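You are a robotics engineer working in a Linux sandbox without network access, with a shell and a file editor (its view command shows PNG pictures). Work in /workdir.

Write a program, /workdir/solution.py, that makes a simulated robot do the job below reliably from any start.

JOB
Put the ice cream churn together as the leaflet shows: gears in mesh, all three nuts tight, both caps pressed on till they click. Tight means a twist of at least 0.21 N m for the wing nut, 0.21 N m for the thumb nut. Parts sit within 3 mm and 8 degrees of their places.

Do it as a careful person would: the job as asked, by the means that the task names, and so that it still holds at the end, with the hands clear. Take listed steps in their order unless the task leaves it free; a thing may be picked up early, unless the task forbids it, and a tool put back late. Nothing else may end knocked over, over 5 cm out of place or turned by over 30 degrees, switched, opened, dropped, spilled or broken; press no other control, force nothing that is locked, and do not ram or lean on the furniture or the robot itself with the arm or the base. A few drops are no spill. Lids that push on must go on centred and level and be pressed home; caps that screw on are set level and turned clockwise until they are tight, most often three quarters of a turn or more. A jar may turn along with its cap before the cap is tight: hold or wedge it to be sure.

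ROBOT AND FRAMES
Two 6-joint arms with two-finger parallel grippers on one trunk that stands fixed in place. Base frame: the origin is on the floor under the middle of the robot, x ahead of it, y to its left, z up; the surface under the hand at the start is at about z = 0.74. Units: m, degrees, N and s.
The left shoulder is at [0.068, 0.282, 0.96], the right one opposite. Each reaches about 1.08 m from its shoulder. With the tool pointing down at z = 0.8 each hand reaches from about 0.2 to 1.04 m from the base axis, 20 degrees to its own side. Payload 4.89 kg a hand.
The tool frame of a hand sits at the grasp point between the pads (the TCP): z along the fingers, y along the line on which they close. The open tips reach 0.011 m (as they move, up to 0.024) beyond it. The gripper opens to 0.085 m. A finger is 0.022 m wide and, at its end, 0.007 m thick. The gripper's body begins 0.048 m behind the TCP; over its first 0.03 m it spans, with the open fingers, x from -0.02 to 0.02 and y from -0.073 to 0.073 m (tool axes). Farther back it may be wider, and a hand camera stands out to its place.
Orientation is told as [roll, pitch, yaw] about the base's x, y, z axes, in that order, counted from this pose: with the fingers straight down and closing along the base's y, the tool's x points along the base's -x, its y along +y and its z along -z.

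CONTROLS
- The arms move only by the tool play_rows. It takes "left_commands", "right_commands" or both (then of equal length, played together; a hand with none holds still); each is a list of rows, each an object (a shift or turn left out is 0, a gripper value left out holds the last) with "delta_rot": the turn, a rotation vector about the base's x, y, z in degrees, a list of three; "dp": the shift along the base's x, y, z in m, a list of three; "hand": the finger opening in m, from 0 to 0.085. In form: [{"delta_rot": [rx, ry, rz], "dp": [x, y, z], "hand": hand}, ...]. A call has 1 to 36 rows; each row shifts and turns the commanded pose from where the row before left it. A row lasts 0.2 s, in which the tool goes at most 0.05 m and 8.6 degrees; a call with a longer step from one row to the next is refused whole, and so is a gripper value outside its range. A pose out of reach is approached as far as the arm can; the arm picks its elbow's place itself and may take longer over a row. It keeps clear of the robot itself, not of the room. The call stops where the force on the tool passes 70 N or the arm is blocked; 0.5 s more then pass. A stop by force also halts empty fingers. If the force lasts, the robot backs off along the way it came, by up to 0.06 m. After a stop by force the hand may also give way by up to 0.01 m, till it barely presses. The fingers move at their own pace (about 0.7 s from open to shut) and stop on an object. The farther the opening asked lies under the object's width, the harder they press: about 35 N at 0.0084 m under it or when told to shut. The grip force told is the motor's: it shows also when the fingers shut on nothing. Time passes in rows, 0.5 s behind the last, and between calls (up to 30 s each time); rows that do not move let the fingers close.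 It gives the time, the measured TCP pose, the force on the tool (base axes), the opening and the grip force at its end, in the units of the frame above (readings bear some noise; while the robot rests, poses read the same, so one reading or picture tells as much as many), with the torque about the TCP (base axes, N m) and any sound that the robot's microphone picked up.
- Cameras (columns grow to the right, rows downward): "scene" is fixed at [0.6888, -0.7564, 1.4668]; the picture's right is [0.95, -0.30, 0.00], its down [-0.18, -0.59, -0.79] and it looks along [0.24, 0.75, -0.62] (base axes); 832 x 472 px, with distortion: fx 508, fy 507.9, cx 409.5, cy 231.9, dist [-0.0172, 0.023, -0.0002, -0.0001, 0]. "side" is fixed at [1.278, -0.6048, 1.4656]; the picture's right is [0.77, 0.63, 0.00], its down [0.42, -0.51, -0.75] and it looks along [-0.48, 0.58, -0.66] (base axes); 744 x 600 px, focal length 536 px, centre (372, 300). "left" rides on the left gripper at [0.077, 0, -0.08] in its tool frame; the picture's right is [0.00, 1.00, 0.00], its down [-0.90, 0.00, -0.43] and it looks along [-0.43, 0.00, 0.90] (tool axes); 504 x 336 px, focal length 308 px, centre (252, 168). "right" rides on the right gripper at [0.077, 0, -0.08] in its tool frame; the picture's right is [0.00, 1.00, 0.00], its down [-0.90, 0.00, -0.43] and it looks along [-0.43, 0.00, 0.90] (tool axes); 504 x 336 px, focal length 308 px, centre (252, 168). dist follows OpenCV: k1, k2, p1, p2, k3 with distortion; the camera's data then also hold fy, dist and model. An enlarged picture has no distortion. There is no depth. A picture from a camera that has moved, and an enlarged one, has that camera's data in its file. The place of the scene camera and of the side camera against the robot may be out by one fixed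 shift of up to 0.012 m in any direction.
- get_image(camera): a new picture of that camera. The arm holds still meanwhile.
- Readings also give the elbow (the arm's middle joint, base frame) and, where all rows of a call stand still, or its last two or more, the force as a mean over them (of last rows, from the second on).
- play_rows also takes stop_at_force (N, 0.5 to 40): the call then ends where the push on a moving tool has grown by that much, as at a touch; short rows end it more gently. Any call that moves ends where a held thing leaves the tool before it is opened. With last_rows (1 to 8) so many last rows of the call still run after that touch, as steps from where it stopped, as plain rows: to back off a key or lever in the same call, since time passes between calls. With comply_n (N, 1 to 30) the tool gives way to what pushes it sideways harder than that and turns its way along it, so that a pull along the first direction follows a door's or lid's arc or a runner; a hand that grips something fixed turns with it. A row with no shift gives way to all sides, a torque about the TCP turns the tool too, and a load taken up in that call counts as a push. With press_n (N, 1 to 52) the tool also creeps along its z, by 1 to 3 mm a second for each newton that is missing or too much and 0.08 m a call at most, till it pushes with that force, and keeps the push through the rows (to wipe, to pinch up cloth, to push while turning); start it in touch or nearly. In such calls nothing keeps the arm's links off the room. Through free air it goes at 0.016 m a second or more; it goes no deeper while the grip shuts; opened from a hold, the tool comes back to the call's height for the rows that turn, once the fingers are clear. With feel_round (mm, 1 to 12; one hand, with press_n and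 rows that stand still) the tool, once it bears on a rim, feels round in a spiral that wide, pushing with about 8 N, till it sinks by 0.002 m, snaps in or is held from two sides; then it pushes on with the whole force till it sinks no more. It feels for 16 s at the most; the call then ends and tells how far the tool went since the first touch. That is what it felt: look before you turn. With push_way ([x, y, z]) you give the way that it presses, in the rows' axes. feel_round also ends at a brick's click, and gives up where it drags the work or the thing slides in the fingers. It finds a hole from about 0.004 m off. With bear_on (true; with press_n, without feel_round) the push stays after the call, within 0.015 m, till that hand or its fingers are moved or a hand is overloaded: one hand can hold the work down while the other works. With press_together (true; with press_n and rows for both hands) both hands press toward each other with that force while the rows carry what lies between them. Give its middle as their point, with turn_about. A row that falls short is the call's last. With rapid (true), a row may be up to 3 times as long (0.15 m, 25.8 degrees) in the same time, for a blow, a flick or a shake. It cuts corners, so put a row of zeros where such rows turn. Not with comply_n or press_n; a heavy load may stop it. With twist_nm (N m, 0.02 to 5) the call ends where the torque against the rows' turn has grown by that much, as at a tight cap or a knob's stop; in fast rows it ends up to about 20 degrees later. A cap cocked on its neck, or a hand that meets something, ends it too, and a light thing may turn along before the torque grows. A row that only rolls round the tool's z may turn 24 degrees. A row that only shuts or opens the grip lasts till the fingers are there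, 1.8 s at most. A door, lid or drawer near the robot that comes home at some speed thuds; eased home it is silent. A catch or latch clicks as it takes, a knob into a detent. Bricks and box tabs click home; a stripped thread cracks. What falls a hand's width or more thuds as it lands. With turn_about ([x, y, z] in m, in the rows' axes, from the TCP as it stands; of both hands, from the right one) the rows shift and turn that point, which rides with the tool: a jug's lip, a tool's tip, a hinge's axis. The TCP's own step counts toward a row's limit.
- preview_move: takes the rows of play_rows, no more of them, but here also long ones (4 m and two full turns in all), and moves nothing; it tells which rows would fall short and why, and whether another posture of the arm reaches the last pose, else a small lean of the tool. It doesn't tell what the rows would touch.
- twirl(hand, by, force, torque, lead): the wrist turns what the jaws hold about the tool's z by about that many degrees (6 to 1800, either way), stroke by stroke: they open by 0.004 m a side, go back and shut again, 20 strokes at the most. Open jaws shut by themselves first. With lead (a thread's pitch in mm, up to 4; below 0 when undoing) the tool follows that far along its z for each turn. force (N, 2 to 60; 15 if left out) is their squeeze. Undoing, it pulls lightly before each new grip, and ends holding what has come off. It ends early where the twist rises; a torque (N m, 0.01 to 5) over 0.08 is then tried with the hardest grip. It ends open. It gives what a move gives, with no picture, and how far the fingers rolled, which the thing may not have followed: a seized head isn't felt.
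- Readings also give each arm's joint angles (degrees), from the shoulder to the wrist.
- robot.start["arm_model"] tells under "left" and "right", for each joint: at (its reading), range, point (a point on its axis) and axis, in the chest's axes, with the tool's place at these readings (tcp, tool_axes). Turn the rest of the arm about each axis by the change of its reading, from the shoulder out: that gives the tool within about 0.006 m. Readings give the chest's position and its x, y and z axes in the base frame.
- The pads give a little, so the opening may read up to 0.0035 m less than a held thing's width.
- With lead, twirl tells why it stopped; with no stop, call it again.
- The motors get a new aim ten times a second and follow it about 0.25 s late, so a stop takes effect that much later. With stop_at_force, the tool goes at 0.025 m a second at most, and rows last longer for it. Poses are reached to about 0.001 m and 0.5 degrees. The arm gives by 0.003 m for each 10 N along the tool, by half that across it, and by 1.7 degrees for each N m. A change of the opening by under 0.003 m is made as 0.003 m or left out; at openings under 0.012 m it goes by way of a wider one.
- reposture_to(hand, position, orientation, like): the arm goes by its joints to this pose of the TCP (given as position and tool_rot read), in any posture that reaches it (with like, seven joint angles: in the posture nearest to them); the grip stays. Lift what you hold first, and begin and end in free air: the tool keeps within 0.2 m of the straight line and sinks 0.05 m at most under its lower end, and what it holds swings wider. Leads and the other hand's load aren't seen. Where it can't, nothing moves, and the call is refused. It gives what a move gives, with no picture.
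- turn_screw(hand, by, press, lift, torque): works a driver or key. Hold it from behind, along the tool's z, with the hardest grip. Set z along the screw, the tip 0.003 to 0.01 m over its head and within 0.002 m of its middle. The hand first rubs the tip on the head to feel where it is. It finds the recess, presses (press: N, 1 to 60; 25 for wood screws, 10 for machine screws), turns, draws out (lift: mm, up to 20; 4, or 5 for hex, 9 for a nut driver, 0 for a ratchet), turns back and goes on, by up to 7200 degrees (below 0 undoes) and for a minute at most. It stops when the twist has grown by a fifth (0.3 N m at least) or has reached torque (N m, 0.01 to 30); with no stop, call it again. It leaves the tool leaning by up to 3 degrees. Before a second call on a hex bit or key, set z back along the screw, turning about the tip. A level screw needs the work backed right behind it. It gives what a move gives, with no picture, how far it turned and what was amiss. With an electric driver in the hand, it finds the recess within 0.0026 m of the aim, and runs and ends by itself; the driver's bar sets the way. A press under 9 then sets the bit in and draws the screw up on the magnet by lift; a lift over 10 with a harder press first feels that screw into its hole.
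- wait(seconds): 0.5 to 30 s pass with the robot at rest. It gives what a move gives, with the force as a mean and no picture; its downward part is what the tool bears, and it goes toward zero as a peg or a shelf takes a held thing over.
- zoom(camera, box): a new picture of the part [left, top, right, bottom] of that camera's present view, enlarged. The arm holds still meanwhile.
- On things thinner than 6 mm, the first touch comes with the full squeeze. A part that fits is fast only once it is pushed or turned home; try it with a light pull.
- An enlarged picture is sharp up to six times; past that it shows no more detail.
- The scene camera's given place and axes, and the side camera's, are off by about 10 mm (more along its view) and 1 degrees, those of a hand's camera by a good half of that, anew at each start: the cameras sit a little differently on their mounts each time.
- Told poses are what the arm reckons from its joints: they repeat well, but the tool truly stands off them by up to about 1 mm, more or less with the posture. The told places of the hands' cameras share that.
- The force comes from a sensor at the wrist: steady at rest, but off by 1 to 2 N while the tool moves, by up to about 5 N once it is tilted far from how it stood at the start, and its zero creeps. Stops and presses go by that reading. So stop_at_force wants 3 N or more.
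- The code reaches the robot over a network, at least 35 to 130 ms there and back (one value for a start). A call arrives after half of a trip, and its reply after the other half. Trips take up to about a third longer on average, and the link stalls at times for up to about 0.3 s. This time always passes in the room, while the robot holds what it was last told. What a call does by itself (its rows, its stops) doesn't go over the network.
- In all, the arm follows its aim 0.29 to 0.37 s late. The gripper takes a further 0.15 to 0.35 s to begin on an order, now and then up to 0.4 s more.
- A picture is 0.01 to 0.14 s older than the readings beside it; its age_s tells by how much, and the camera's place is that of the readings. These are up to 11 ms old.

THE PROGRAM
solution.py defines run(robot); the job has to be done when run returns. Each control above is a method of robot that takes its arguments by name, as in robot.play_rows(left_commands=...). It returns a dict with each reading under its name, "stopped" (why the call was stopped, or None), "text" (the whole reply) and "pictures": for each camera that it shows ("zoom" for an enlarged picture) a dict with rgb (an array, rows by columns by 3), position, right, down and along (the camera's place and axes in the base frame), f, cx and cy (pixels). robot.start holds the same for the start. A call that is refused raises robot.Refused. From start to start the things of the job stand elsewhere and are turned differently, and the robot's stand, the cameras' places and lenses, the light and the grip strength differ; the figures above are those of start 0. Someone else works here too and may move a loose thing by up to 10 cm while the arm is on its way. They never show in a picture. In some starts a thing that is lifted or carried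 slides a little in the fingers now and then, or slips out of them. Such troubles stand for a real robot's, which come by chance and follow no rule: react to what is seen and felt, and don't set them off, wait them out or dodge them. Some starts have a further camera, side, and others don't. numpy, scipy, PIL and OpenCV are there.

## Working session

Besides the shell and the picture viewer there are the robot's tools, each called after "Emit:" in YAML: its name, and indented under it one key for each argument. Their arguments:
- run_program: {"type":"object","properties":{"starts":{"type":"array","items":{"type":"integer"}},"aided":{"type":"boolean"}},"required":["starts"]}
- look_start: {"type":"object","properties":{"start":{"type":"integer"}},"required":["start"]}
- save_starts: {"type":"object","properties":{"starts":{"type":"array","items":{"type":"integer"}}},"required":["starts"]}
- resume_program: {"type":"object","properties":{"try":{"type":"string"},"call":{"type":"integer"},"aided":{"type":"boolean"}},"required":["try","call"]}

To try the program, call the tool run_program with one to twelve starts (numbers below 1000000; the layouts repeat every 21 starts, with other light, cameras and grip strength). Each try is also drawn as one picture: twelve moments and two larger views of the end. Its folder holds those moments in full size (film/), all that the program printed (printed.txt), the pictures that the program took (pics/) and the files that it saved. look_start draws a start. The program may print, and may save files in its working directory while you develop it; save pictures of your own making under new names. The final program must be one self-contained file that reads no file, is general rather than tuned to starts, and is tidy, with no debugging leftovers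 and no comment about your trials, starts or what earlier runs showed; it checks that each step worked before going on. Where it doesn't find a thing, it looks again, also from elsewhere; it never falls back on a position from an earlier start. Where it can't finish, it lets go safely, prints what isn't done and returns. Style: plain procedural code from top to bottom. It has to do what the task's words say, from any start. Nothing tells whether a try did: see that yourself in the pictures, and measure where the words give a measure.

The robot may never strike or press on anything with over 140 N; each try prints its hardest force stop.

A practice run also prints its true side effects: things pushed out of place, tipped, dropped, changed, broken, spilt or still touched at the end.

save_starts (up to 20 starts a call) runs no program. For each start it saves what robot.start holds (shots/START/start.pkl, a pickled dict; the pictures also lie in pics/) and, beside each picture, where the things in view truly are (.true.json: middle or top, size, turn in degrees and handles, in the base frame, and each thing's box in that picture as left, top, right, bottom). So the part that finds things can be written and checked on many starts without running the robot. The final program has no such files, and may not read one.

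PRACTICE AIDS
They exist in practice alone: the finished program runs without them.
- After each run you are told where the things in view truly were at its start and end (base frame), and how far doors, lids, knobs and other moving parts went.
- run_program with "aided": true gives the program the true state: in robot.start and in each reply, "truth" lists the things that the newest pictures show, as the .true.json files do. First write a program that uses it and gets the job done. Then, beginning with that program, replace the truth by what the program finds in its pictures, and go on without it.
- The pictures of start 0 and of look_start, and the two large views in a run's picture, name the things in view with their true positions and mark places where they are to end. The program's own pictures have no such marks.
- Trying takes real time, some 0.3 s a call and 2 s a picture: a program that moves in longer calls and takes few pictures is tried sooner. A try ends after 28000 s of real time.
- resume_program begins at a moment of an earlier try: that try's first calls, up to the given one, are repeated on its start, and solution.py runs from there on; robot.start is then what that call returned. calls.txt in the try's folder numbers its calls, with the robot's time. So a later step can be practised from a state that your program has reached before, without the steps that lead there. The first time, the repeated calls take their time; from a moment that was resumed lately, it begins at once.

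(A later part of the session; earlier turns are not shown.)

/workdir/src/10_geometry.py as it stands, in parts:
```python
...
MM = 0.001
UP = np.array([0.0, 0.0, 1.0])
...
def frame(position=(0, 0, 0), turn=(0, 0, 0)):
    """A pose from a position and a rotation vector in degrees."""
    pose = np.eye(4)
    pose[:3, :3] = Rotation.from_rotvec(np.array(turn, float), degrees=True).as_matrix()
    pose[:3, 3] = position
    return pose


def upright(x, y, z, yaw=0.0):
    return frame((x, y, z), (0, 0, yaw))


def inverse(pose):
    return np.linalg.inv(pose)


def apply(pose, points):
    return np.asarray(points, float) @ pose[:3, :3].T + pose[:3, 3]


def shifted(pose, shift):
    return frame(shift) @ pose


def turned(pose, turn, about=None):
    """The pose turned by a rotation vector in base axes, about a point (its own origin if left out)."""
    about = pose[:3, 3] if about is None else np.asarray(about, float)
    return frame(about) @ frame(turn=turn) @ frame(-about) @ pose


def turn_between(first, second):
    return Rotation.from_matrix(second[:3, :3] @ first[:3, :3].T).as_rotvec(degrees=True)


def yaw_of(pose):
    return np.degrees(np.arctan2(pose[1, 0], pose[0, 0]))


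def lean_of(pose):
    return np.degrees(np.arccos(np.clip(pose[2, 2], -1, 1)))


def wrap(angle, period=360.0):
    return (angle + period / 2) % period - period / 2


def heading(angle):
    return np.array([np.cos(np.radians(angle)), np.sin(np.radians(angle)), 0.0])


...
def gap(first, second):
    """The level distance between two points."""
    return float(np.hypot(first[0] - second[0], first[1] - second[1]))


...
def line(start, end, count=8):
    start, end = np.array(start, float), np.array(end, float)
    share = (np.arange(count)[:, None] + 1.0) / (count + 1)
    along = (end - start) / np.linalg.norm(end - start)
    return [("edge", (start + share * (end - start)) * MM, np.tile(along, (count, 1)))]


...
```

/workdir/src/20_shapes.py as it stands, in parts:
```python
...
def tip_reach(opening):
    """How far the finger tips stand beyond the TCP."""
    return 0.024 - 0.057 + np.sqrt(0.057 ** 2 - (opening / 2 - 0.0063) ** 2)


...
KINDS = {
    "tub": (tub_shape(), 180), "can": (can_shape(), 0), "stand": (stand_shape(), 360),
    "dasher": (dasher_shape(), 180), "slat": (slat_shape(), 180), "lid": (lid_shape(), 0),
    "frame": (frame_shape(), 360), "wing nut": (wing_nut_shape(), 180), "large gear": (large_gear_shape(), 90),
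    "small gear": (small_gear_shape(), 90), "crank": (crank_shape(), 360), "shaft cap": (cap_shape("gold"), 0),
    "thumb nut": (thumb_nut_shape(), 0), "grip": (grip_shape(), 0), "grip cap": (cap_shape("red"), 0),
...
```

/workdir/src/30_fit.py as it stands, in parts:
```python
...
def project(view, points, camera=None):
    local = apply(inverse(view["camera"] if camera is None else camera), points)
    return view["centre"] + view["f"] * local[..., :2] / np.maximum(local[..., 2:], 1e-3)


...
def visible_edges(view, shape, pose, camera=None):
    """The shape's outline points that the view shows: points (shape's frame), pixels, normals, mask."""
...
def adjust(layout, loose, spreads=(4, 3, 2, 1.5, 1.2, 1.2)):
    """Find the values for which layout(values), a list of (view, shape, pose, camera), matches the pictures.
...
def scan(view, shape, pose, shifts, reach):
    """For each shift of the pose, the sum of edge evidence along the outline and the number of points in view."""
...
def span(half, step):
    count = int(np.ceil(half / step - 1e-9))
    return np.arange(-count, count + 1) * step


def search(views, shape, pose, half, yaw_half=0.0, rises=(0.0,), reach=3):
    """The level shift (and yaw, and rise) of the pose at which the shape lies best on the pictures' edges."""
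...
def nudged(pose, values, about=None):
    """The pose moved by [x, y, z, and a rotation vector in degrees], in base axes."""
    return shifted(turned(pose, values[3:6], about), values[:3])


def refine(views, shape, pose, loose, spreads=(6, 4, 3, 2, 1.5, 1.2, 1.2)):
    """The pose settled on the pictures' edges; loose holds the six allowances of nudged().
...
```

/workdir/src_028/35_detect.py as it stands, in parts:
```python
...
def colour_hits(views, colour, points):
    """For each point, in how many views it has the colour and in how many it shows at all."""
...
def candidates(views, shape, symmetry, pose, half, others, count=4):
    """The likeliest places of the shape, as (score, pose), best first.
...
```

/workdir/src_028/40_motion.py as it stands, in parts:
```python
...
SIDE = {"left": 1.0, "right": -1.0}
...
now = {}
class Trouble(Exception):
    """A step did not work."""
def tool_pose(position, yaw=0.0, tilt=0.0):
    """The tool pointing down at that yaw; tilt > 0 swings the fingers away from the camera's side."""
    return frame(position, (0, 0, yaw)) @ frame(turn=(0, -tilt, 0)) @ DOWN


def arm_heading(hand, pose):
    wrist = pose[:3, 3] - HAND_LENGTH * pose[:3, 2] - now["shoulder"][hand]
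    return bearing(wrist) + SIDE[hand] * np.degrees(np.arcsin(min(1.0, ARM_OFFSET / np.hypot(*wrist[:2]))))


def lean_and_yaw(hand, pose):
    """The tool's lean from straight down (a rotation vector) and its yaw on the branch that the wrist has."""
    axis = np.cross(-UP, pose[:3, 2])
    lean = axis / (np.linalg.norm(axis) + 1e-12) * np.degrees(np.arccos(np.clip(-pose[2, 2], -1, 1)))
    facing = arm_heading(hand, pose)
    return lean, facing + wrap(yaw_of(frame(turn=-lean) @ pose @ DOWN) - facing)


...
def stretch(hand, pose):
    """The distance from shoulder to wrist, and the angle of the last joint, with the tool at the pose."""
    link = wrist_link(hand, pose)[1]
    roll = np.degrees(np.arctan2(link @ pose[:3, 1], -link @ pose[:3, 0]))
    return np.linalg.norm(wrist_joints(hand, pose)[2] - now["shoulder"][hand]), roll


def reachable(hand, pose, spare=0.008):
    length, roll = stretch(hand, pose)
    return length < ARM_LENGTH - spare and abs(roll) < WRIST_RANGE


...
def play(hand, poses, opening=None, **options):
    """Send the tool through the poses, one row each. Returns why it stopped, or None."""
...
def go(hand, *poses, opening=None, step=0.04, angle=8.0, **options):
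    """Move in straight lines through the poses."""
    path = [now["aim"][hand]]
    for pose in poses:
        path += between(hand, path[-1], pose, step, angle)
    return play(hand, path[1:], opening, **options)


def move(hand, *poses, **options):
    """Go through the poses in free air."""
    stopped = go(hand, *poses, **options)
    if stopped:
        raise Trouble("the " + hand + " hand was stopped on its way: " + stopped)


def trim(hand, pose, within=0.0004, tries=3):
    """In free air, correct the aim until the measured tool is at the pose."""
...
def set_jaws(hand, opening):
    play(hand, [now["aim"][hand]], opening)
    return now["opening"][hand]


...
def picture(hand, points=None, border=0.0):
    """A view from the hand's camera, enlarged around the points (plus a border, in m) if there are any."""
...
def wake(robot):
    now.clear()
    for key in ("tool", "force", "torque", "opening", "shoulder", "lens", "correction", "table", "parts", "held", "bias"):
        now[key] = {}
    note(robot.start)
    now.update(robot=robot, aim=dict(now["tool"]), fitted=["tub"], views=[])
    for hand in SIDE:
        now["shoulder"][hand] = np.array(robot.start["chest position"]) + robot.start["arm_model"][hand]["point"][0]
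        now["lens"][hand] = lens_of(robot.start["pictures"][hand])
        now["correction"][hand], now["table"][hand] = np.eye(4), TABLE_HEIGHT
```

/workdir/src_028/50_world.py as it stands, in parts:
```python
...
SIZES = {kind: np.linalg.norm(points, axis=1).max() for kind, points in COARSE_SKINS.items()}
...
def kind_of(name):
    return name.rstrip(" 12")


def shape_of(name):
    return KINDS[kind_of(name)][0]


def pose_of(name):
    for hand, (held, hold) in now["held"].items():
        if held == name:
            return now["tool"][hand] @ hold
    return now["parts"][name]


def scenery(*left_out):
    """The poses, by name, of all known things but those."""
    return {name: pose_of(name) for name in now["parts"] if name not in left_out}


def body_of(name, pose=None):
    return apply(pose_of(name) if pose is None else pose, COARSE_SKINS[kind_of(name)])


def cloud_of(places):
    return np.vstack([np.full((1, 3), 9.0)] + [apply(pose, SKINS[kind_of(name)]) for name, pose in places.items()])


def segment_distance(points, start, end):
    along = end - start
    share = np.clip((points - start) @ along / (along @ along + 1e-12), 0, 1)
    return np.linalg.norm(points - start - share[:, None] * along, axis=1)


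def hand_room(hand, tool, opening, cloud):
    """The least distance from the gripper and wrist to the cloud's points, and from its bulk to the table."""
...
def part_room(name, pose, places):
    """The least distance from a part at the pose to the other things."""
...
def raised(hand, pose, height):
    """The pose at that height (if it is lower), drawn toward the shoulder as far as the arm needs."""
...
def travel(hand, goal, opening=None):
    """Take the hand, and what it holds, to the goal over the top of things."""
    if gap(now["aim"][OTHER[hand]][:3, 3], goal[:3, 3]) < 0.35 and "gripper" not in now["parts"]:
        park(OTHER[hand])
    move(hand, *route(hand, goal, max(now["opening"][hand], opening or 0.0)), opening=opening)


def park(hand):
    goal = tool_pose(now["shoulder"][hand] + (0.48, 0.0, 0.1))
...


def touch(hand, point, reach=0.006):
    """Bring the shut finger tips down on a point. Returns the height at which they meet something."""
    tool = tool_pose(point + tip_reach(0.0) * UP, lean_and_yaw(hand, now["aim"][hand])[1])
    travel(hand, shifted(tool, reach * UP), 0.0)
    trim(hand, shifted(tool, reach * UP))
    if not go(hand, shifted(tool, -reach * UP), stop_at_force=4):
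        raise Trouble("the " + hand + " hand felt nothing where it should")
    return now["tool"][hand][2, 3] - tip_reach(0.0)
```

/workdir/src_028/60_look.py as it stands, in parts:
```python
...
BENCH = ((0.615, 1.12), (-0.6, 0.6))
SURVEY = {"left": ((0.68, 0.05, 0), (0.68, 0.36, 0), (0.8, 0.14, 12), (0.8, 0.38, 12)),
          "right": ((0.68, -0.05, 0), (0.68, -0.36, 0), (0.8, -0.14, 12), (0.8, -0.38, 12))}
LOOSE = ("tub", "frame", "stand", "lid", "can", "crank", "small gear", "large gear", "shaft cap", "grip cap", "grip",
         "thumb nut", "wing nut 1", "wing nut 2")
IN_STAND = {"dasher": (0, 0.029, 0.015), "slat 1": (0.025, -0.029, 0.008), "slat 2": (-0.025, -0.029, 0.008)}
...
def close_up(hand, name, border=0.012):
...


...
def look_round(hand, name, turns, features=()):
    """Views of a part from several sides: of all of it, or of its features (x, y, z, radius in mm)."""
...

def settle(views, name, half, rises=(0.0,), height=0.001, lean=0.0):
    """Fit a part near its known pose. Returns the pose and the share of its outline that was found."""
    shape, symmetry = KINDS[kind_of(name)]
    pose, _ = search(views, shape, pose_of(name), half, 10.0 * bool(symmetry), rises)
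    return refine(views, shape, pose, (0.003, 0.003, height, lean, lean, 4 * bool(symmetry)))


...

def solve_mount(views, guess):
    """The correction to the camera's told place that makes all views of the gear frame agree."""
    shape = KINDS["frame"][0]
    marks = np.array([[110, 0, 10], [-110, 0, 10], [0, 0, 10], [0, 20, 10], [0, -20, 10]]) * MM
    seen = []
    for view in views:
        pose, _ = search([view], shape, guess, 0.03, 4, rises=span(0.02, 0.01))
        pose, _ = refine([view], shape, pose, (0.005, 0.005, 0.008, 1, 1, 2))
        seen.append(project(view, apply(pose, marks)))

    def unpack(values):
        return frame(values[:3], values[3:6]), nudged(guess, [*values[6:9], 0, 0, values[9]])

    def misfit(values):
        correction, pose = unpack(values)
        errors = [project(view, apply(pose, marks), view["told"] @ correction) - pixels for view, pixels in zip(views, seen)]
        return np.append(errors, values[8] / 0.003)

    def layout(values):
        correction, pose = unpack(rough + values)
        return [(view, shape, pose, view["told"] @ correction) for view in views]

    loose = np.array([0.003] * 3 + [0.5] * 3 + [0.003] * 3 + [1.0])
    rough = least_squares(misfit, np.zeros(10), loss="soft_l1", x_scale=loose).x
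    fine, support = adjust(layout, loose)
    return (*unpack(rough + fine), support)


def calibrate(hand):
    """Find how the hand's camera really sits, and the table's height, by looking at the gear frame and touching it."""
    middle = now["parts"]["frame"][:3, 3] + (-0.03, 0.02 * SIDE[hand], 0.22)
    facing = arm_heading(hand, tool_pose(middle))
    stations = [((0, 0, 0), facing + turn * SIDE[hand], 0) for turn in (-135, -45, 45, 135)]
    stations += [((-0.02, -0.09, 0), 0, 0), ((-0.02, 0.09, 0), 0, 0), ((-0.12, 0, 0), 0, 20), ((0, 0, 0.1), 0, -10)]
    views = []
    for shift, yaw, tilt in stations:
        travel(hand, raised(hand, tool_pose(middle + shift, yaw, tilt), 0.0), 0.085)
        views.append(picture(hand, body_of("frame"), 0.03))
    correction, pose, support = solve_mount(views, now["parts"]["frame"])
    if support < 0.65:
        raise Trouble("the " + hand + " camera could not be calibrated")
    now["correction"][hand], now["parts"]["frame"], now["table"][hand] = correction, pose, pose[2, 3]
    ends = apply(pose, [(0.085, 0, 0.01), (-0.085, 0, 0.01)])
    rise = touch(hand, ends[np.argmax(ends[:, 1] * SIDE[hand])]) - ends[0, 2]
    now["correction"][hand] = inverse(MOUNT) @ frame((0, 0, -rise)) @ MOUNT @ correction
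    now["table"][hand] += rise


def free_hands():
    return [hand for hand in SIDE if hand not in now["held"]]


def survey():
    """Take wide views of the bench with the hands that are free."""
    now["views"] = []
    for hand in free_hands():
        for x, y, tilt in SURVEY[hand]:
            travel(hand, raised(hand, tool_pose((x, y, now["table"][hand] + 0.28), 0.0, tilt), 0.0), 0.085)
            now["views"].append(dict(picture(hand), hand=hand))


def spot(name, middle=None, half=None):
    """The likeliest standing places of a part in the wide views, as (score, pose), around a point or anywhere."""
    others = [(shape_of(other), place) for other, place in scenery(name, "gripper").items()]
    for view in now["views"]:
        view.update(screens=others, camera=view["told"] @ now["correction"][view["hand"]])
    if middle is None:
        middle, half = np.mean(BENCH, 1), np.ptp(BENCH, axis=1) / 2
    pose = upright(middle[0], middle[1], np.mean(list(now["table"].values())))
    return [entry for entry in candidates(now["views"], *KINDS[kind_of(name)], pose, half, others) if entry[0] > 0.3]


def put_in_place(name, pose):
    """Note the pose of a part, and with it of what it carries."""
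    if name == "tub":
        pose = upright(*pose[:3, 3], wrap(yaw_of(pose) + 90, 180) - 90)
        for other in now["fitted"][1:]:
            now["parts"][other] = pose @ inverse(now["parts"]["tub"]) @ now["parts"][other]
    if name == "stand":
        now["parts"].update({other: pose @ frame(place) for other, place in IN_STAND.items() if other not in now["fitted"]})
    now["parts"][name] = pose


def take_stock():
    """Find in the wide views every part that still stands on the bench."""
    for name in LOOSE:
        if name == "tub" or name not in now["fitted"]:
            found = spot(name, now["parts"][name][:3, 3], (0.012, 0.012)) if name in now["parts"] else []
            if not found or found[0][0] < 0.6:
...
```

```bash
cd /workdir; python3 - <<'EOF'
p='src/40_motion.py'; s=open(p).read()
s=s.replace('''fitted=["tub"], views=[])''','''fitted=["tub"], views=[], surveys=0, refuted=[])''')
open(p,'w').write(s)

p='src/50_world.py'; s=open(p).read()
old=s[s.index('def touch('):]
new='''def touch(hand, name, point, reach):
    """Bring the shut finger tips down on a point of a part. Returns the height at which they meet it."""
    cloud, yaw = cloud_of(scenery(name)), lean_and_yaw(hand, now["aim"][hand])[1]
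    tools = [tool_pose(point + tip_reach(0.0) * UP, yaw + swing) for swing in (0, 45, -45, 90, -90, 180)]
    tool = max(tools, key=lambda tool: (reachable(hand, tool), min(0.004, hand_room(hand, tool, 0.0, cloud))))
    travel(hand, shifted(tool, reach * UP), 0.0)
    trim(hand, shifted(tool, reach * UP))
    if not go(hand, shifted(tool, -reach * UP), stop_at_force=4):
        raise Trouble("the " + name + " can't be felt where it should be")
    return now["tool"][hand][2, 3] - tip_reach(0.0)
'''
s=s.replace(old,new)
s=s.replace('''def body_of(''','''def on_churn(name):
    position = pose_of(name)[:3, 3] - pose_of("tub")[:3, 3]
    return position[2] > 0.008 and np.hypot(*position[:2]) < 0.125


def body_of(''',1)
open(p,'w').write(s)

p='src/60_look.py'; s=open(p).read()
a=s.index('def settle('); b=s.index('def solve_mount(')
s=s[:a]+'''def settle(views, name, half, rises=(0.0,), height=0.0005, lean=0.0, turn=10.0):
    """Fit a part near its known pose. Returns the pose and the share of its outline that was found."""
    shape, symmetry = KINDS[kind_of(name)]
    turn *= bool(symmetry)
    pose, _ = search(views, shape, pose_of(name), half, turn, rises)
    return refine(views, shape, pose, (0.003, 0.003, height, lean, lean, min(turn, 4)))


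def confirm(views, name, half, least=0.45, **allowances):
    """Note the part's pose as the views show it; it must be about where it was."""
    pose, support = settle(views, name, half, **allowances)
    if support < least:
        now["refuted"].append((kind_of(name), pose_of(name)[:3, 3]))
        raise Trouble("the " + name + " is not where it was")
    now["parts"][name] = pose


'''+s[b:]
s=s.replace('''rise = touch(hand, ends[np.argmax(ends[:, 1] * SIDE[hand])]) - ends[0, 2]''','''rise = touch(hand, "frame", ends[np.argmax(ends[:, 1] * SIDE[hand])], 0.006) - ends[0, 2]''')
a=s.index('def free_hands(')
s=s[:a]+'''def free_hands():
    return [hand for hand in SIDE if hand not in now["held"] and not (hand == "left" and "gripper" in now["parts"])]


def nearer_hand(name):
    return max(free_hands(), key=lambda hand: SIDE[hand] * pose_of(name)[1, 3])


def wide_view(hand, tool):
    """Add a wide view from that pose of the tool, or from as far above it as the things there require."""
    cloud = cloud_of(scenery())
    tool = raised(hand, tool, 0.0)
    while hand_room(hand, tool, 0.085, cloud) < 0.02:
        tool = raised(hand, tool, tool[2, 3] + 0.02)
    travel(hand, tool, 0.085)
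    now["views"].append(dict(picture(hand), hand=hand))


def survey(missed=None):
    """Take wide views of the bench, each time from other places, and of the place where a part was missed."""
    sway = np.sin(now["surveys"] * np.array([2.0, 1.3, 0.9])) * (0.03, 0.04, 15)
    now.update(views=[], surveys=now["surveys"] + 1)
    for hand in free_hands():
        for x, y, tilt in SURVEY[hand]:
            wide_view(hand, tool_pose((x + sway[0], y + sway[1], now["table"][hand] + 0.28), sway[2], tilt))
    if missed in now["parts"]:
        hand = nearer_hand(missed)
        middle = np.append(pose_of(missed)[:2, 3], now["table"][hand] + 0.2)
        for turn in (-110, 0, 110):
            wide_view(hand, tool_pose(middle, arm_heading(hand, tool_pose(middle)) + turn))


def spot(name, middle=None, half=None):
    """The likeliest standing place of a part in the wide views, around a point or anywhere, as (score, pose)."""
    others = [(shape_of(other), place) for other, place in scenery(name, "gripper").items()]
    for view in now["views"]:
        view.update(screens=others, camera=view["told"] @ now["correction"][view["hand"]])
    if middle is None:
        middle, half = np.mean(BENCH, 1), np.ptp(BENCH, axis=1) / 2
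    start, best = upright(middle[0], middle[1], np.mean(list(now["table"].values()))), (0.0, None)
    for score, pose in candidates(now["views"], *KINDS[kind_of(name)], start, half, others):
        doubts = sum(kind == kind_of(name) and gap(place, pose[:3, 3]) < 0.01 for kind, place in now["refuted"])
        best = max(best, (score * 0.8 ** doubts, pose), key=lambda entry: entry[0])
    return best


def put_in_place(name, pose):
    """Note the pose of a part, and with it of what it carries."""
    if name == "tub":
        pose = upright(*pose[:3, 3], wrap(yaw_of(pose) + 90, 180) - 90)
        for other in now["fitted"][1:]:
            now["parts"][other] = pose @ inverse(now["parts"]["tub"]) @ now["parts"][other]
    if name == "stand":
        now["parts"].update({other: pose @ frame(place) for other, place in IN_STAND.items()
                             if other not in now["parts"] or not on_churn(other)})
    now["parts"][name] = pose


def take_stock(names=LOOSE):
    """Find in the wide views those of the parts that are not fitted yet: first where they were, else anywhere."""
    names, missing = [name for name in names if name == "tub" or name not in now["fitted"]], {}
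    for name in names:
        score, pose = spot(name, pose_of(name)[:3, 3], (0.012, 0.012)) if name in now["parts"] else (0.0, None)
        if score > 0.55:
            put_in_place(name, pose)
        elif name != "tub" and name in now["parts"]:
            missing[name] = (on_churn(name), now["parts"].pop(name))
        else:
            missing[name] = (False, now["parts"].get(name))
    for name, (was_placed, former) in missing.items():
        score, pose = spot(name)
        if score > (0.55 if was_placed else 0.3):
            put_in_place(name, pose)
        elif former is not None:
            now["parts"][name] = former
    if "tub" not in now["parts"]:
        raise Trouble("the tub can't be found")
'''
open(p,'w').write(s)
EOF
cat > src/70_handle.py <<'EOF'


# ---------------------------------------------------------------- taking hold of parts

ALL_ROUND = range(0, 360, 15)
TILTS = (0, 8, 16, 24, 32, 40, 48)


def pad_places(height, turns, along=(0,), across=(0,), slant=0.0):
    """Where the middle between the pads may lie on a part (mm), for these turns of the hand against it."""
    return [frame(turn=(0, 0, turn)) @ frame(np.array([x, y, height]) * MM, (-slant * np.sign(y), 0, 0))
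            for turn in turns for x in along for y in across]


# kind: places for the pads, how far below them the finger tips may go, width, room for the open fingers (mm)
GRIPS = {
    "tub": (pad_places(121, (0, 20, -20, 40, -40, 180, 160, 200, 140, 220), across=(88.5, -88.5), slant=5.6), 15, 11, 29),
    "can": (pad_places(109, ALL_ROUND, across=(46.5, -46.5)), 11, 4, 16),
    "dasher": (pad_places(126, ALL_ROUND), 14, 10, 24),
    "slat": (pad_places(83, (0, 180), along=(0, 3, -3)), 9, 6, 12),
    "lid": (pad_places(18, ALL_ROUND), 6.5, 27.6, 16),
    "frame": (pad_places(6, (0, 180)), 4, 40, 18),
    "wing nut": (pad_places(6, (0, 180)), 3.5, 16, 14),
    "large gear": (pad_places(15, (0, 90, 180, 270)), 4.5, 22, 16),
    "small gear": (pad_places(28, ALL_ROUND), 9, 27.4, 14),
    "crank": (pad_places(6, (0, 180)), 4, 29.7, 14),
    "shaft cap": (pad_places(8, ALL_ROUND), 5, 17.8, 14),
    "grip cap": (pad_places(8, ALL_ROUND), 5, 17.8, 14),
    "thumb nut": (pad_places(10, ALL_ROUND), 6.5, 26.4, 14),
    "grip": (pad_places(27, ALL_ROUND), 9, 23.7, 14),
}
# how far (degrees) a keyed part is turned to and fro where it does not go on at once
TWIDDLE = {"large gear": 5.0, "small gear": 3.0, "crank": 2.0}


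def width_of(name):
    return GRIPS[kind_of(name)][2] * MM


def opening_for(name):
    return width_of(name) + GRIPS[kind_of(name)][3] * MM


def grasps(name, tilt):
    """The poses of the tool, in a part's frame, that hold it with that tilt about the closing line."""
    places, below = GRIPS[kind_of(name)][:2]
    beyond = (below - 11 * abs(np.sin(np.radians(tilt)))) / np.cos(np.radians(tilt))
    tool = tool_pose((0, 0, 0), 0, tilt) @ frame((0, 0, beyond * MM - tip_reach(width_of(name))))
    return [place @ tool for place in places]


def station_cost(hand, tool, opening, cloud, rise, memory):
    """How awkward it is for the hand to be at a pose and to rise from it; infinite if it can't."""
    key = (opening, *np.round(tool[:3].ravel(), 4))
    if key not in memory:
        memory[key] = np.inf
        if reachable(hand, tool) and reachable(hand, shifted(tool, rise * UP)):
            room = min(hand_room(hand, shifted(tool, share * rise * UP), opening, cloud) for share in (0, 0.4, 1))
            if room > 0.0005:
                memory[key] = max(0.0, 1 - room / 0.012) ** 2 * 3 + (stretch(hand, tool)[1] / 150) ** 2 / 2
    return memory[key]


def plan_grasp(hand, name, goals, depth, places):
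    """The least awkward way to take the part, lift it straight up, and lower it by depth to one of the goals.

    Returns (cost, tool in the part's frame, goal); the cost is infinite if there is no way."""
    cloud, memory, best = cloud_of(places), {}, (np.inf, None, None)
    for size in TILTS:
        for tilt in {size, -size} if size / 12 < best[0] else ():
            for grasp in grasps(name, tilt):
                cost = size / 12 + station_cost(hand, pose_of(name) @ grasp, opening_for(name), cloud, 0.025, memory)
                for goal in goals if cost < best[0] else ():
                    total = cost + station_cost(hand, goal @ grasp, width_of(name) + 0.01, cloud, depth, memory)
                    if total < best[0]:
                        best = (total, grasp, goal)
    return best


def equivalents(name, pose):
    """The poses in which the part looks the same."""
    return [pose @ upright(0, 0, 0, turn) for turn in range(0, 360, KINDS[kind_of(name)][1] or 15)]


def shut_on(hand, name):
    if abs(set_jaws(hand, 0.0) - width_of(name)) > 0.003:
        set_jaws(hand, opening_for(name))
        raise Trouble("the hand missed the " + name)


def seize(hand, name, goals, depth):
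    """Take hold of a part so that it can be lowered by depth to one of the goals. Returns that goal."""
    confirm(look_round(hand, name, (-70, 70)), name, 0.008)
    cost, grasp, goal = plan_grasp(hand, name, goals, depth, scenery(name, *now["fitted"] * (name == "tub")))
    if np.isinf(cost):
        raise Trouble("there is no room to take the " + name)
    height = apply(pose_of(name), grasp[:3, 3])[2] + 0.03
    height = max(height, body_of(name)[:, 2].max() + 0.04) if name != "tub" else height + 0.02
    travel(hand, raised(hand, pose_of(name) @ grasp, height), opening_for(name))
    confirm([close_up(hand, name)], name, 0.004, 0.35, height=0.0, turn=0.0)
    tool = pose_of(name) @ grasp
    move(hand, raised(hand, tool, height))
    if go(hand, tool, stop_at_force=8):
        raise Trouble("the hand met something at the " + name)
    trim(hand, tool)
    shut_on(hand, name)
    return goal


def take(hand, name, goals, depth):
    """Pick a part up and note how it sits in the fingers. Returns the goal that it can be lowered to."""
    goal = seize(hand, name, goals, depth)
    view, (shape, symmetry) = close_up(hand, name), KINDS[kind_of(name)]
    pose, _ = refine([view], shape, pose_of(name), (0.001, 0.001, 0, 0, 0, 2 * bool(symmetry)), (8, 6, 4, 3, 2, 1.5, 1.2))
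    now["held"][hand] = (name, inverse(now["tool"][hand]) @ pose)
    now["bias"][hand] = slide(hand, view, np.zeros(6))
    move(hand, shifted(now["aim"][hand], 0.025 * UP), step=0.01)
    return goal


def check_grip(hand):
    """Make sure that the fingers still hold the part; if not, it is taken to lie somewhere below."""
    name = now["held"][hand][0]
    if now["opening"][hand] < width_of(name) - 0.003:
        now["parts"][name] = upright(*pose_of(name)[:2, 3], now["table"][hand])
        del now["held"][hand]
        raise Trouble("the " + name + " has slipped out of the fingers")


def slid(hand, values):
    """The held part's place in the tool's frame after it slid along the pads and turned between them."""
    pads = (0, 0, tip_reach(now["opening"][hand]) - 0.006)
    return nudged(now["held"][hand][1], values, pads)


def slide(hand, view, start):
    """The values for slid(), near the start, that the view shows, and the share of the outline that was found."""
    shape, tool = shape_of(now["held"][hand][0]), now["tool"][hand]
    values, support = adjust(lambda values: [(view, shape, tool @ slid(hand, values + start), view["camera"])],
                             (0.0015, 0.0003, 0.0015, 0.2, 1.5, 0.3), (6, 4, 3, 2, 1.5, 1.2))
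    return values + start, support


def likely_slides(hand, view):
    """Values for slid() at which the held part lies well on the view's edges, best first."""
    shape, tool, found = shape_of(now["held"][hand][0]), now["tool"][hand], []
    moves = np.stack(np.meshgrid(span(0.012, 0.0006), 0.0, span(0.015, 0.0006)), -1).reshape(-1, 3)
    reach = max(2, int(round(0.0006 * view["f"] / 0.12)))
    for pitch in span(24, 1.5):
        total, count = scan(view, shape, tool @ slid(hand, (0, 0, 0, 0, pitch, 0)), moves @ tool[:3, :3].T, reach)
        score = total / np.maximum(count, 0.8 * count.max() + 1)
        found.append((score.max(), np.array([*moves[score.argmax()], 0, pitch, 0])))
    return [values for _, values in sorted(found, key=lambda entry: -entry[0])]


def regard(hand):
    """Look whether the held part has slid in the fingers, and note how it sits now."""
    check_grip(hand)
    name, hold = now["held"][hand]
    view, (bias, clear) = close_up(hand, name), now["bias"][hand]
    values, support = slide(hand, view, bias)
    if support < 0.85 * clear:
        view = close_up(hand, name, 0.022)
        fits = [slide(hand, view, start) for start in [bias, *likely_slides(hand, view)[:6]]]
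        values, support = max(fits, key=lambda entry: entry[1])
    if support < 0.55 * clear:
        raise Trouble("the " + name + " sits askew in the fingers")
    tool, (points, _, _, shown) = now["tool"][hand], visible_edges(view, shape_of(name), pose_of(name))
    before, after = (project(view, apply(tool @ slid(hand, state), points[shown])) for state in (bias, values))
    across = np.sqrt(np.mean(np.sum((after - before) ** 2, 1))) * 0.12 / view["f"]
    if across > 0.0005 or np.linalg.norm((values - bias)[:3]) > 0.0015:
        now["held"][hand] = (name, slid(hand, values - bias))


def tool_for(hand, pose):
    """The tool's pose that puts the held part at the pose."""
    return pose @ inverse(now["held"][hand][1])


def peck(hand, goal, height, phase):
    """Lower the held part to the goal; where it comes down on something too soon, lift it and try again beside that.

    Returns how far above the goal it ended."""
    name, centre, lowest, count = now["held"][hand][0], goal, np.inf, 0
    while count < 20:
        turn = TWIDDLE.get(name, 0.0) * (0, 0, 1, -1, 0, 2, -2)[count % 7]
        trial = nudged(centre, [*(0.00045 * np.sqrt(count) * heading(phase + 137.5 * count)), 0, 0, turn])
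        above = tool_for(hand, shifted(trial, min(height, lowest + 0.003) * UP))
        move(hand, raised(hand, now["aim"][hand], above[2, 3]), above)
        trim(hand, above, tries=2)
        touched = go(hand, tool_for(hand, shifted(trial, -0.005 * UP)), stop_at_force=4)
        check_grip(hand)
        if not touched:
            raise Trouble("there is nothing under the " + name)
        left = pose_of(name)[2, 3] - goal[2, 3]
        if left < 0.002:
            break
        centre, count = (trial, 1) if left < lowest - 0.004 else (centre, count + 1)
        lowest = left
    return left


def lower(hand, goal, depth):
    """Bring the held part over the goal and lower it there."""
    for phase in (0, 70):
        travel(hand, tool_for(hand, shifted(goal, (depth + 0.004) * UP)))
        regard(hand)
        if peck(hand, goal, depth + 0.004, phase) < 0.0035:
            return
    raise Trouble("the " + now["held"][hand][0] + " does not go in")


def loosen(hand, opening):
    """Open the fingers; the part stays where it is."""
    name, pose = now["held"][hand][0], pose_of(now["held"][hand][0])
    now["parts"][name] = upright(*pose[:3, 3], yaw_of(pose))
    del now["held"][hand]
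    set_jaws(hand, opening)


def let_go(hand):
    """Open the fingers and take them up, clear of the part."""
    name = now["held"][hand][0]
    loosen(hand, width_of(name) + 0.01)
    move(hand, raised(hand, now["aim"][hand], body_of(name)[:, 2].max() + 0.04))
EOF
cat > src/80_steps.py <<'EOF'


# ---------------------------------------------------------------- making room, and drawing the tub within reach

SITE = (0.72, 0.01)


def site_pose():
    return upright(*SITE, pose_of("tub")[2, 3], -90)


def free_place(hand, name):
    """The nearest place on the bare bench with room all round and off the tub's way."""
    here, places, best = pose_of(name), scenery(name), (np.inf, None)
    for x in np.arange(0.66, 0.92, 0.025):
        for y in SIDE[hand] * np.arange(0.15, 0.56, 0.025):
            for yaw in (0, 90) if SIZES[kind_of(name)] > 0.08 else (yaw_of(here),):
                pose = upright(x, y, now["table"][hand], yaw)
                floor = body_of(name, pose) * (1, 1, 0) + pose[2, 3] * UP
                if (floor[:, 0].min() > BENCH[0][0] + 0.015 and np.abs(floor[:, 1]).max() < BENCH[1][1]
                        and segment_distance(floor, pose_of("tub")[:3, 3], site_pose()[:3, 3]).min() > 0.19):
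                    bare, seen = colour_hits(now["views"], "pale", floor).sum(0)
                    cost = gap(pose[:3, 3], here[:3, 3]) + 20 * (0.05 - part_room(name, pose, places)) - bare / (seen + 1)
                    best = min(best, (cost, pose), key=lambda entry: entry[0])
    if best[1] is None:
        raise Trouble("there is no free place for the " + name)
    return best[1]


def set_aside(name):
    hand = nearer_hand(name) if name != "frame" else "right"
    place = pose_of("stand") @ frame(IN_STAND[name]) if name in IN_STAND else free_place(hand, name)
    lower(hand, take(hand, name, equivalents(name, place), 0.02), 0.018)
    let_go(hand)


def in_the_way(name):
    """Whether a part lies on the tub's way to the site, or could hardly be taken once the churn stands there."""
    start, site = pose_of("tub"), site_pose()
    way = [nudged(start, share * np.append((site - start)[:3, 3], turn_between(start, site))) for share in np.linspace(0, 1, 12)]
    if min(part_room(name, pose_of(name), {"tub": pose}) for pose in way[1:]) < 0.012:
        return True
    places = dict(scenery(name), tub=site, frame=site @ frame((0, 0, 0.15)))
    return (name != "frame" and gap(pose_of(name)[:3, 3], SITE) < 0.22
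            and plan_grasp(nearer_hand(name), name, [pose_of(name)], 0.02, places)[0] > 3)


def draw_tub():
    """Slide the tub by its wall to the site, where both hands can work straight above it."""
    hand = min(free_hands(), key=lambda hand: plan_grasp(hand, "tub", [site_pose()], 0.02, scenery(*now["fitted"]))[0])
    seize(hand, "tub", [site_pose()], 0.02)
    hold = inverse(now["tool"][hand]) @ pose_of("tub")
    stopped = go(hand, site_pose() @ inverse(hold), step=0.01, angle=2, stop_at_force=15)
    put_in_place("tub", now["tool"][hand] @ hold)
    set_jaws(hand, opening_for("tub"))
    move(hand, raised(hand, now["aim"][hand], now["aim"][hand][2, 3] + 0.05))
    if stopped:
        raise Trouble("the tub met something on its way")
    confirm(look_round(hand, "tub", (-70, 70)), "tub", 0.012)


def make_room():
    """Bring the tub to the site, if it is not there, after clearing its way."""
    if gap(pose_of("tub")[:3, 3], SITE) > 0.04 and "large gear" not in now["fitted"]:
        for name in SEATS:
            if name in LOOSE and name in now["parts"] and not on_churn(name) and in_the_way(name):
                set_aside(name)
        draw_tub()


# ---------------------------------------------------------------- fitting the parts

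# part: what it sits on, its place there, how far above that it rests until it is screwed or pressed home, how far it is
# lowered into place, and the features (x, y, z, radius) of what it sits on to aim by (all mm); in the leaflet's order
STUDS = ((110, 0, 167, 13), (-110, 0, 167, 13))
SEATS = {
    "can": ("tub", (0, 0, 12.5), 0, 130, ()),
    "dasher": ("can", (0, 0, 4), 0, 125, ()),
    "slat 1": ("dasher", (32, 0, 12.5), 0, 68, ()),
    "slat 2": ("dasher", (-32, 0, 12.5), 0, 68, ()),
    "lid": ("dasher", (0, 0, 108.5), 0, 64, ((0, 0, 160, 20),)),
    "frame": ("tub", (0, 0, 150), 0, 39, STUDS),
    "wing nut 1": ("tub", (-110, 0, 160), 6.5, 6, STUDS[1:]),
    "wing nut 2": ("tub", (110, 0, 160), 6.5, 6, STUDS[:1]),
    "large gear": ("dasher", (0, 0, 143), 0, 29, ((0, 0, 158, 20),)),
    "small gear": ("frame", (50, 0, 10), 0, 32, ((50, 0, 30, 20),)),
    "shaft cap": ("dasher", (0, 0, 161.3), 2, 9, ((0, 0, 166, 13),)),
    "crank": ("small gear", (0, 0, 36.3), 0, 21, ((0, 0, 46, 22),)),
    "thumb nut": ("small gear", (0, 0, 46.3), 5.5, 6, ((0, 0, 52, 13),)),
    "grip": ("crank", (66, 0, 9), 0, 48, ((66, 0, 45, 18),)),
    "grip cap": ("crank", (66, 0, 46), 2, 9, ((66, 0, 52, 13),)),
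}
CRANK_YAW = -78.0
THREAD_PITCH = 0.001
STROKE_END = 145
TIGHT = 0.33
CAP_HEIGHT = 0.0139
PRESS = 48


def seat_of(name):
    """Where a part is to end, by the known pose of what it sits on."""
    base, place = SEATS[name][:2]
    yaw, churn = yaw_of(pose_of(base)), yaw_of(pose_of("tub"))
    if name == "dasher":
        yaw = churn
    elif name == "small gear":
        yaw = churn + 11.25 - 1.5 * wrap(yaw_of(pose_of("large gear")) - churn, 15)
    elif name == "crank":
        yaw = churn + CRANK_YAW + wrap(yaw - churn - CRANK_YAW, 90)
    return upright(*apply(pose_of(base), np.array(place) * MM), yaw)


def bring(hand, name):
    """Look at a part's seat, fetch the part and set it there."""
    base, _, rests, depth, features = SEATS[name]
    shows_yaw = len(features) != 1 or base not in ("tub", "dasher")
    confirm(look_round(hand, base, (-100, 0, 100), features), base, 0.004, 0.35, height=0.001, turn=10.0 * shows_yaw)
    seat = seat_of(name)
    resting = shifted(seat, rests * MM * UP)
    goals = [turned(resting, (0, 0, yaw)) for yaw in ALL_ROUND] if "nut" in name else equivalents(name, resting)
    lower(hand, take(hand, name, goals, depth * MM), depth * MM)
    now["seat"] = np.append(pose_of(name)[:2, 3], seat[2, 3])


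def in_place(hand, name, slack=0.0):
    """Look at a part on the churn. Returns whether it sits level on its seat, at most by slack too high."""
    now["parts"][name] = upright(*now["seat"], yaw_of(pose_of(name)))
    views = look_round(hand, name, (-100, 0, 100))
    pose, support = settle(views, name, 0.004, np.arange(5) * 0.003, 0.002, 2.0, 20.0)
    if support < 0.4:
        raise Trouble("the " + name + " can't be seen in its place")
    now["parts"][name] = upright(*pose[:3, 3], yaw_of(pose))
    return gap(pose[:3, 3], now["seat"]) < 0.003 and pose[2, 3] < now["seat"][2] + 0.002 + slack and lean_of(pose) < 4


def regrip(hand, name):
    """Grip a nut on its stud anew, with the wrist turned as far back as it goes."""
    tools = [pose_of(name) @ grasp for grasp in grasps(name, 0)]
    tool = min(tools, key=lambda tool: (stretch(hand, tool)[1] + 155) % 360)
    if np.linalg.norm((tool - now["aim"][hand])[:3, 3]) > 0.02:
        travel(hand, shifted(tool, 0.02 * UP), 0.042)
    move(hand, tool, angle=20 if np.linalg.norm(lean_and_yaw(hand, now["aim"][hand])[0]) < 0.5 else 8)
    trim(hand, tool, 0.0005, 2)
    idle = now["torque"][hand][2]
    shut_on(hand, name)
    now["held"][hand] = (name, inverse(tool) @ pose_of(name))
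    return idle


def stroke(hand, name, pace):
    """Turn the held nut clockwise as far as the wrist goes, following its thread. Returns whether the twist rose."""
    nut, cloud, tools = now["aim"][hand] @ now["held"][hand][1], cloud_of(scenery(name)), []
    loose, sweep, angle = max(0.0, nut[2, 3] - now["seat"][2]), STROKE_END - stretch(hand, now["aim"][hand])[1], 0
    while angle < sweep:
        angle += pace if loose - angle / 360 * THREAD_PITCH > 0.0012 else 7
        tool = tool_for(hand, nudged(nut, [0, 0, -min(loose, angle / 360 * THREAD_PITCH), 0, 0, -min(angle, sweep)]))
        if not reachable(hand, tool) or hand_room(hand, tool, width_of(name), cloud) < 0:
            break
        tools.append(tool)
    return bool(tools and play(hand, tools, twist_nm=0.22))


def tighten(hand, idle):
    """Turn the held nut on in small steps. Returns whether the twist rose to tight."""
    twists = [0.0] * 8
    for _ in range(26):
        play(hand, [turned(now["aim"][hand], (0, 0, -1.5))] * 2)
        twists.append(now["torque"][hand][2] - idle)
        if np.mean(twists[-4:]) >= TIGHT or np.mean(twists[-8:]) >= 0.88 * TIGHT:
            break
    print('  twists',np.round(twists[8:],2))
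    return np.mean(twists[-4:]) >= 0.8 * TIGHT


def screw_down(hand, name):
    """Turn a nut clockwise, with one new grip after another, until it is tight."""
    idle = [now["torque"][hand][2]]
    for _ in range(22):
        pace = 8 if hand in now["held"] else 20
        if hand not in now["held"]:
            idle.append(regrip(hand, name))
        if stroke(hand, name, pace) and tighten(hand, np.mean(idle)):
            return let_go(hand)
        nut = now["aim"][hand] @ now["held"][hand][1]
        loosen(hand, 0.042)
        now["parts"][name] = upright(*now["seat"][:2], nut[2, 3], yaw_of(nut))
    raise Trouble("the " + name + " does not get tight")


def press_home(hand, name):
    """Press a cap with the shut finger tips until it clicks, or is felt to be all the way down."""
    top = now["seat"] + CAP_HEIGHT * UP
    for pressed in range(4):
        home = touch(hand, name, top, 0.008) < top[2] + 0.001 and pressed
        if not home:
            play(hand, [now["aim"][hand]] * 10, press_n=PRESS)
            home = "snap" in now["reply"]["text"] or "click" in now["reply"]["text"]
        move(hand, shifted(now["tool"][hand], 0.03 * UP), step=0.005)
        if home:
            return
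    raise Trouble("the " + name + " does not click home")


def steady_crank():
    """Pinch the crank's pin from the side with the left hand, so that the crank stays level and does not turn."""
    tool = pose_of("crank") @ tool_pose((0.066, 0, 0.028), 180, 65) @ frame((0, 0, -0.012))
    before = shifted(tool, -0.05 * tool[:3, 2])
    move("left", raised("left", shifted(before, (-0.05, 0.15, 0)), 1.05), before, opening=0.03)
    now["parts"]["gripper"] = tool
    if go("left", tool, stop_at_force=6) or abs(set_jaws("left", 0.0) - 0.008) > 0.003:
        release_crank()
        raise Trouble("the hand missed the crank's pin")


def release_crank():
    del now["parts"]["gripper"]
    set_jaws("left", 0.03)
    before = shifted(now["aim"]["left"], -0.06 * now["aim"]["left"][:3, 2])
    move("left", before, raised("left", shifted(before, (-0.05, 0.15, 0)), 1.05))
    park("left")


def fit(name):
    """Bring a part to its seat, make it fast there and check it."""
    make_room()
    if name not in now["parts"]:
        raise Trouble("the " + name + " can't be found")
    hand = "right" if name in ("crank", "thumb nut") else nearer_hand(name)
    if on_churn(name) and not in_place(hand, name, SEATS[name][2] * MM):
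        set_aside(name)
    if not on_churn(name):
        bring(hand, name)
        if name == "crank":
            move(hand, tool_for(hand, upright(*now["seat"], yaw_of(pose_of("tub")) + CRANK_YAW)), angle=2)
            steady_crank()
    if "nut" in name:
        screw_down(hand, name)
    if hand in now["held"]:
        let_go(hand)
    if "cap" in name:
        press_home(hand, name)
    if not in_place(hand, name):
        raise Trouble("the " + name + " does not sit in its place")
    now["fitted"].append(name)
    if name == "thumb nut":
        release_crank()


def get_bearings():
    """Find the parts, and calibrate both hands' cameras."""
    take_stock(("tub", "frame"))
    if "frame" not in now["parts"]:
        raise Trouble("the frame can't be found")
    for hand in SIDE:
        calibrate(hand)
    take_stock()


# ---------------------------------------------------------------- the whole job

def put_back(hand):
    """Set the held part down where it was taken from; a nut on its stud stays there."""
    name = now["held"][hand][0]
    set_jaws(hand, 0.0)
    check_grip(hand)
    if not ("nut" in name and np.linalg.norm(pose_of(name)[:3, 3] - now.get("seat", 0.0)) < 0.008):
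        origin = now["parts"][name]
        travel(hand, tool_for(hand, shifted(origin, 0.025 * UP)))
        try:
            regard(hand)
            peck(hand, origin, 0.025, 0)
        except Trouble:
            check_grip(hand)
            go(hand, tool_for(hand, shifted(origin, -0.02 * UP)), stop_at_force=4)
    let_go(hand)


def empty_hands():
    for hand in list(now["held"]):
        try:
            put_back(hand)
        except Trouble as trouble:
            print("Trouble:", trouble)


def attempt(step, *names):
    """Do a step; where it fails, empty the hands, look at the bench anew and try again."""
    for count in range(6):
        try:
            if count:
                empty_hands()
                survey(*names)
                take_stock(LOOSE if names else ())
            return step(*names)
        except (Trouble, now["robot"].Refused) as trouble:
            print("Trouble:", trouble)
    raise Trouble("giving up")


def withdraw():
    empty_hands()
    if "gripper" in now["parts"]:
        release_crank()
    for hand in SIDE:
        park(hand)
EOF
```

```text
(no output)
```

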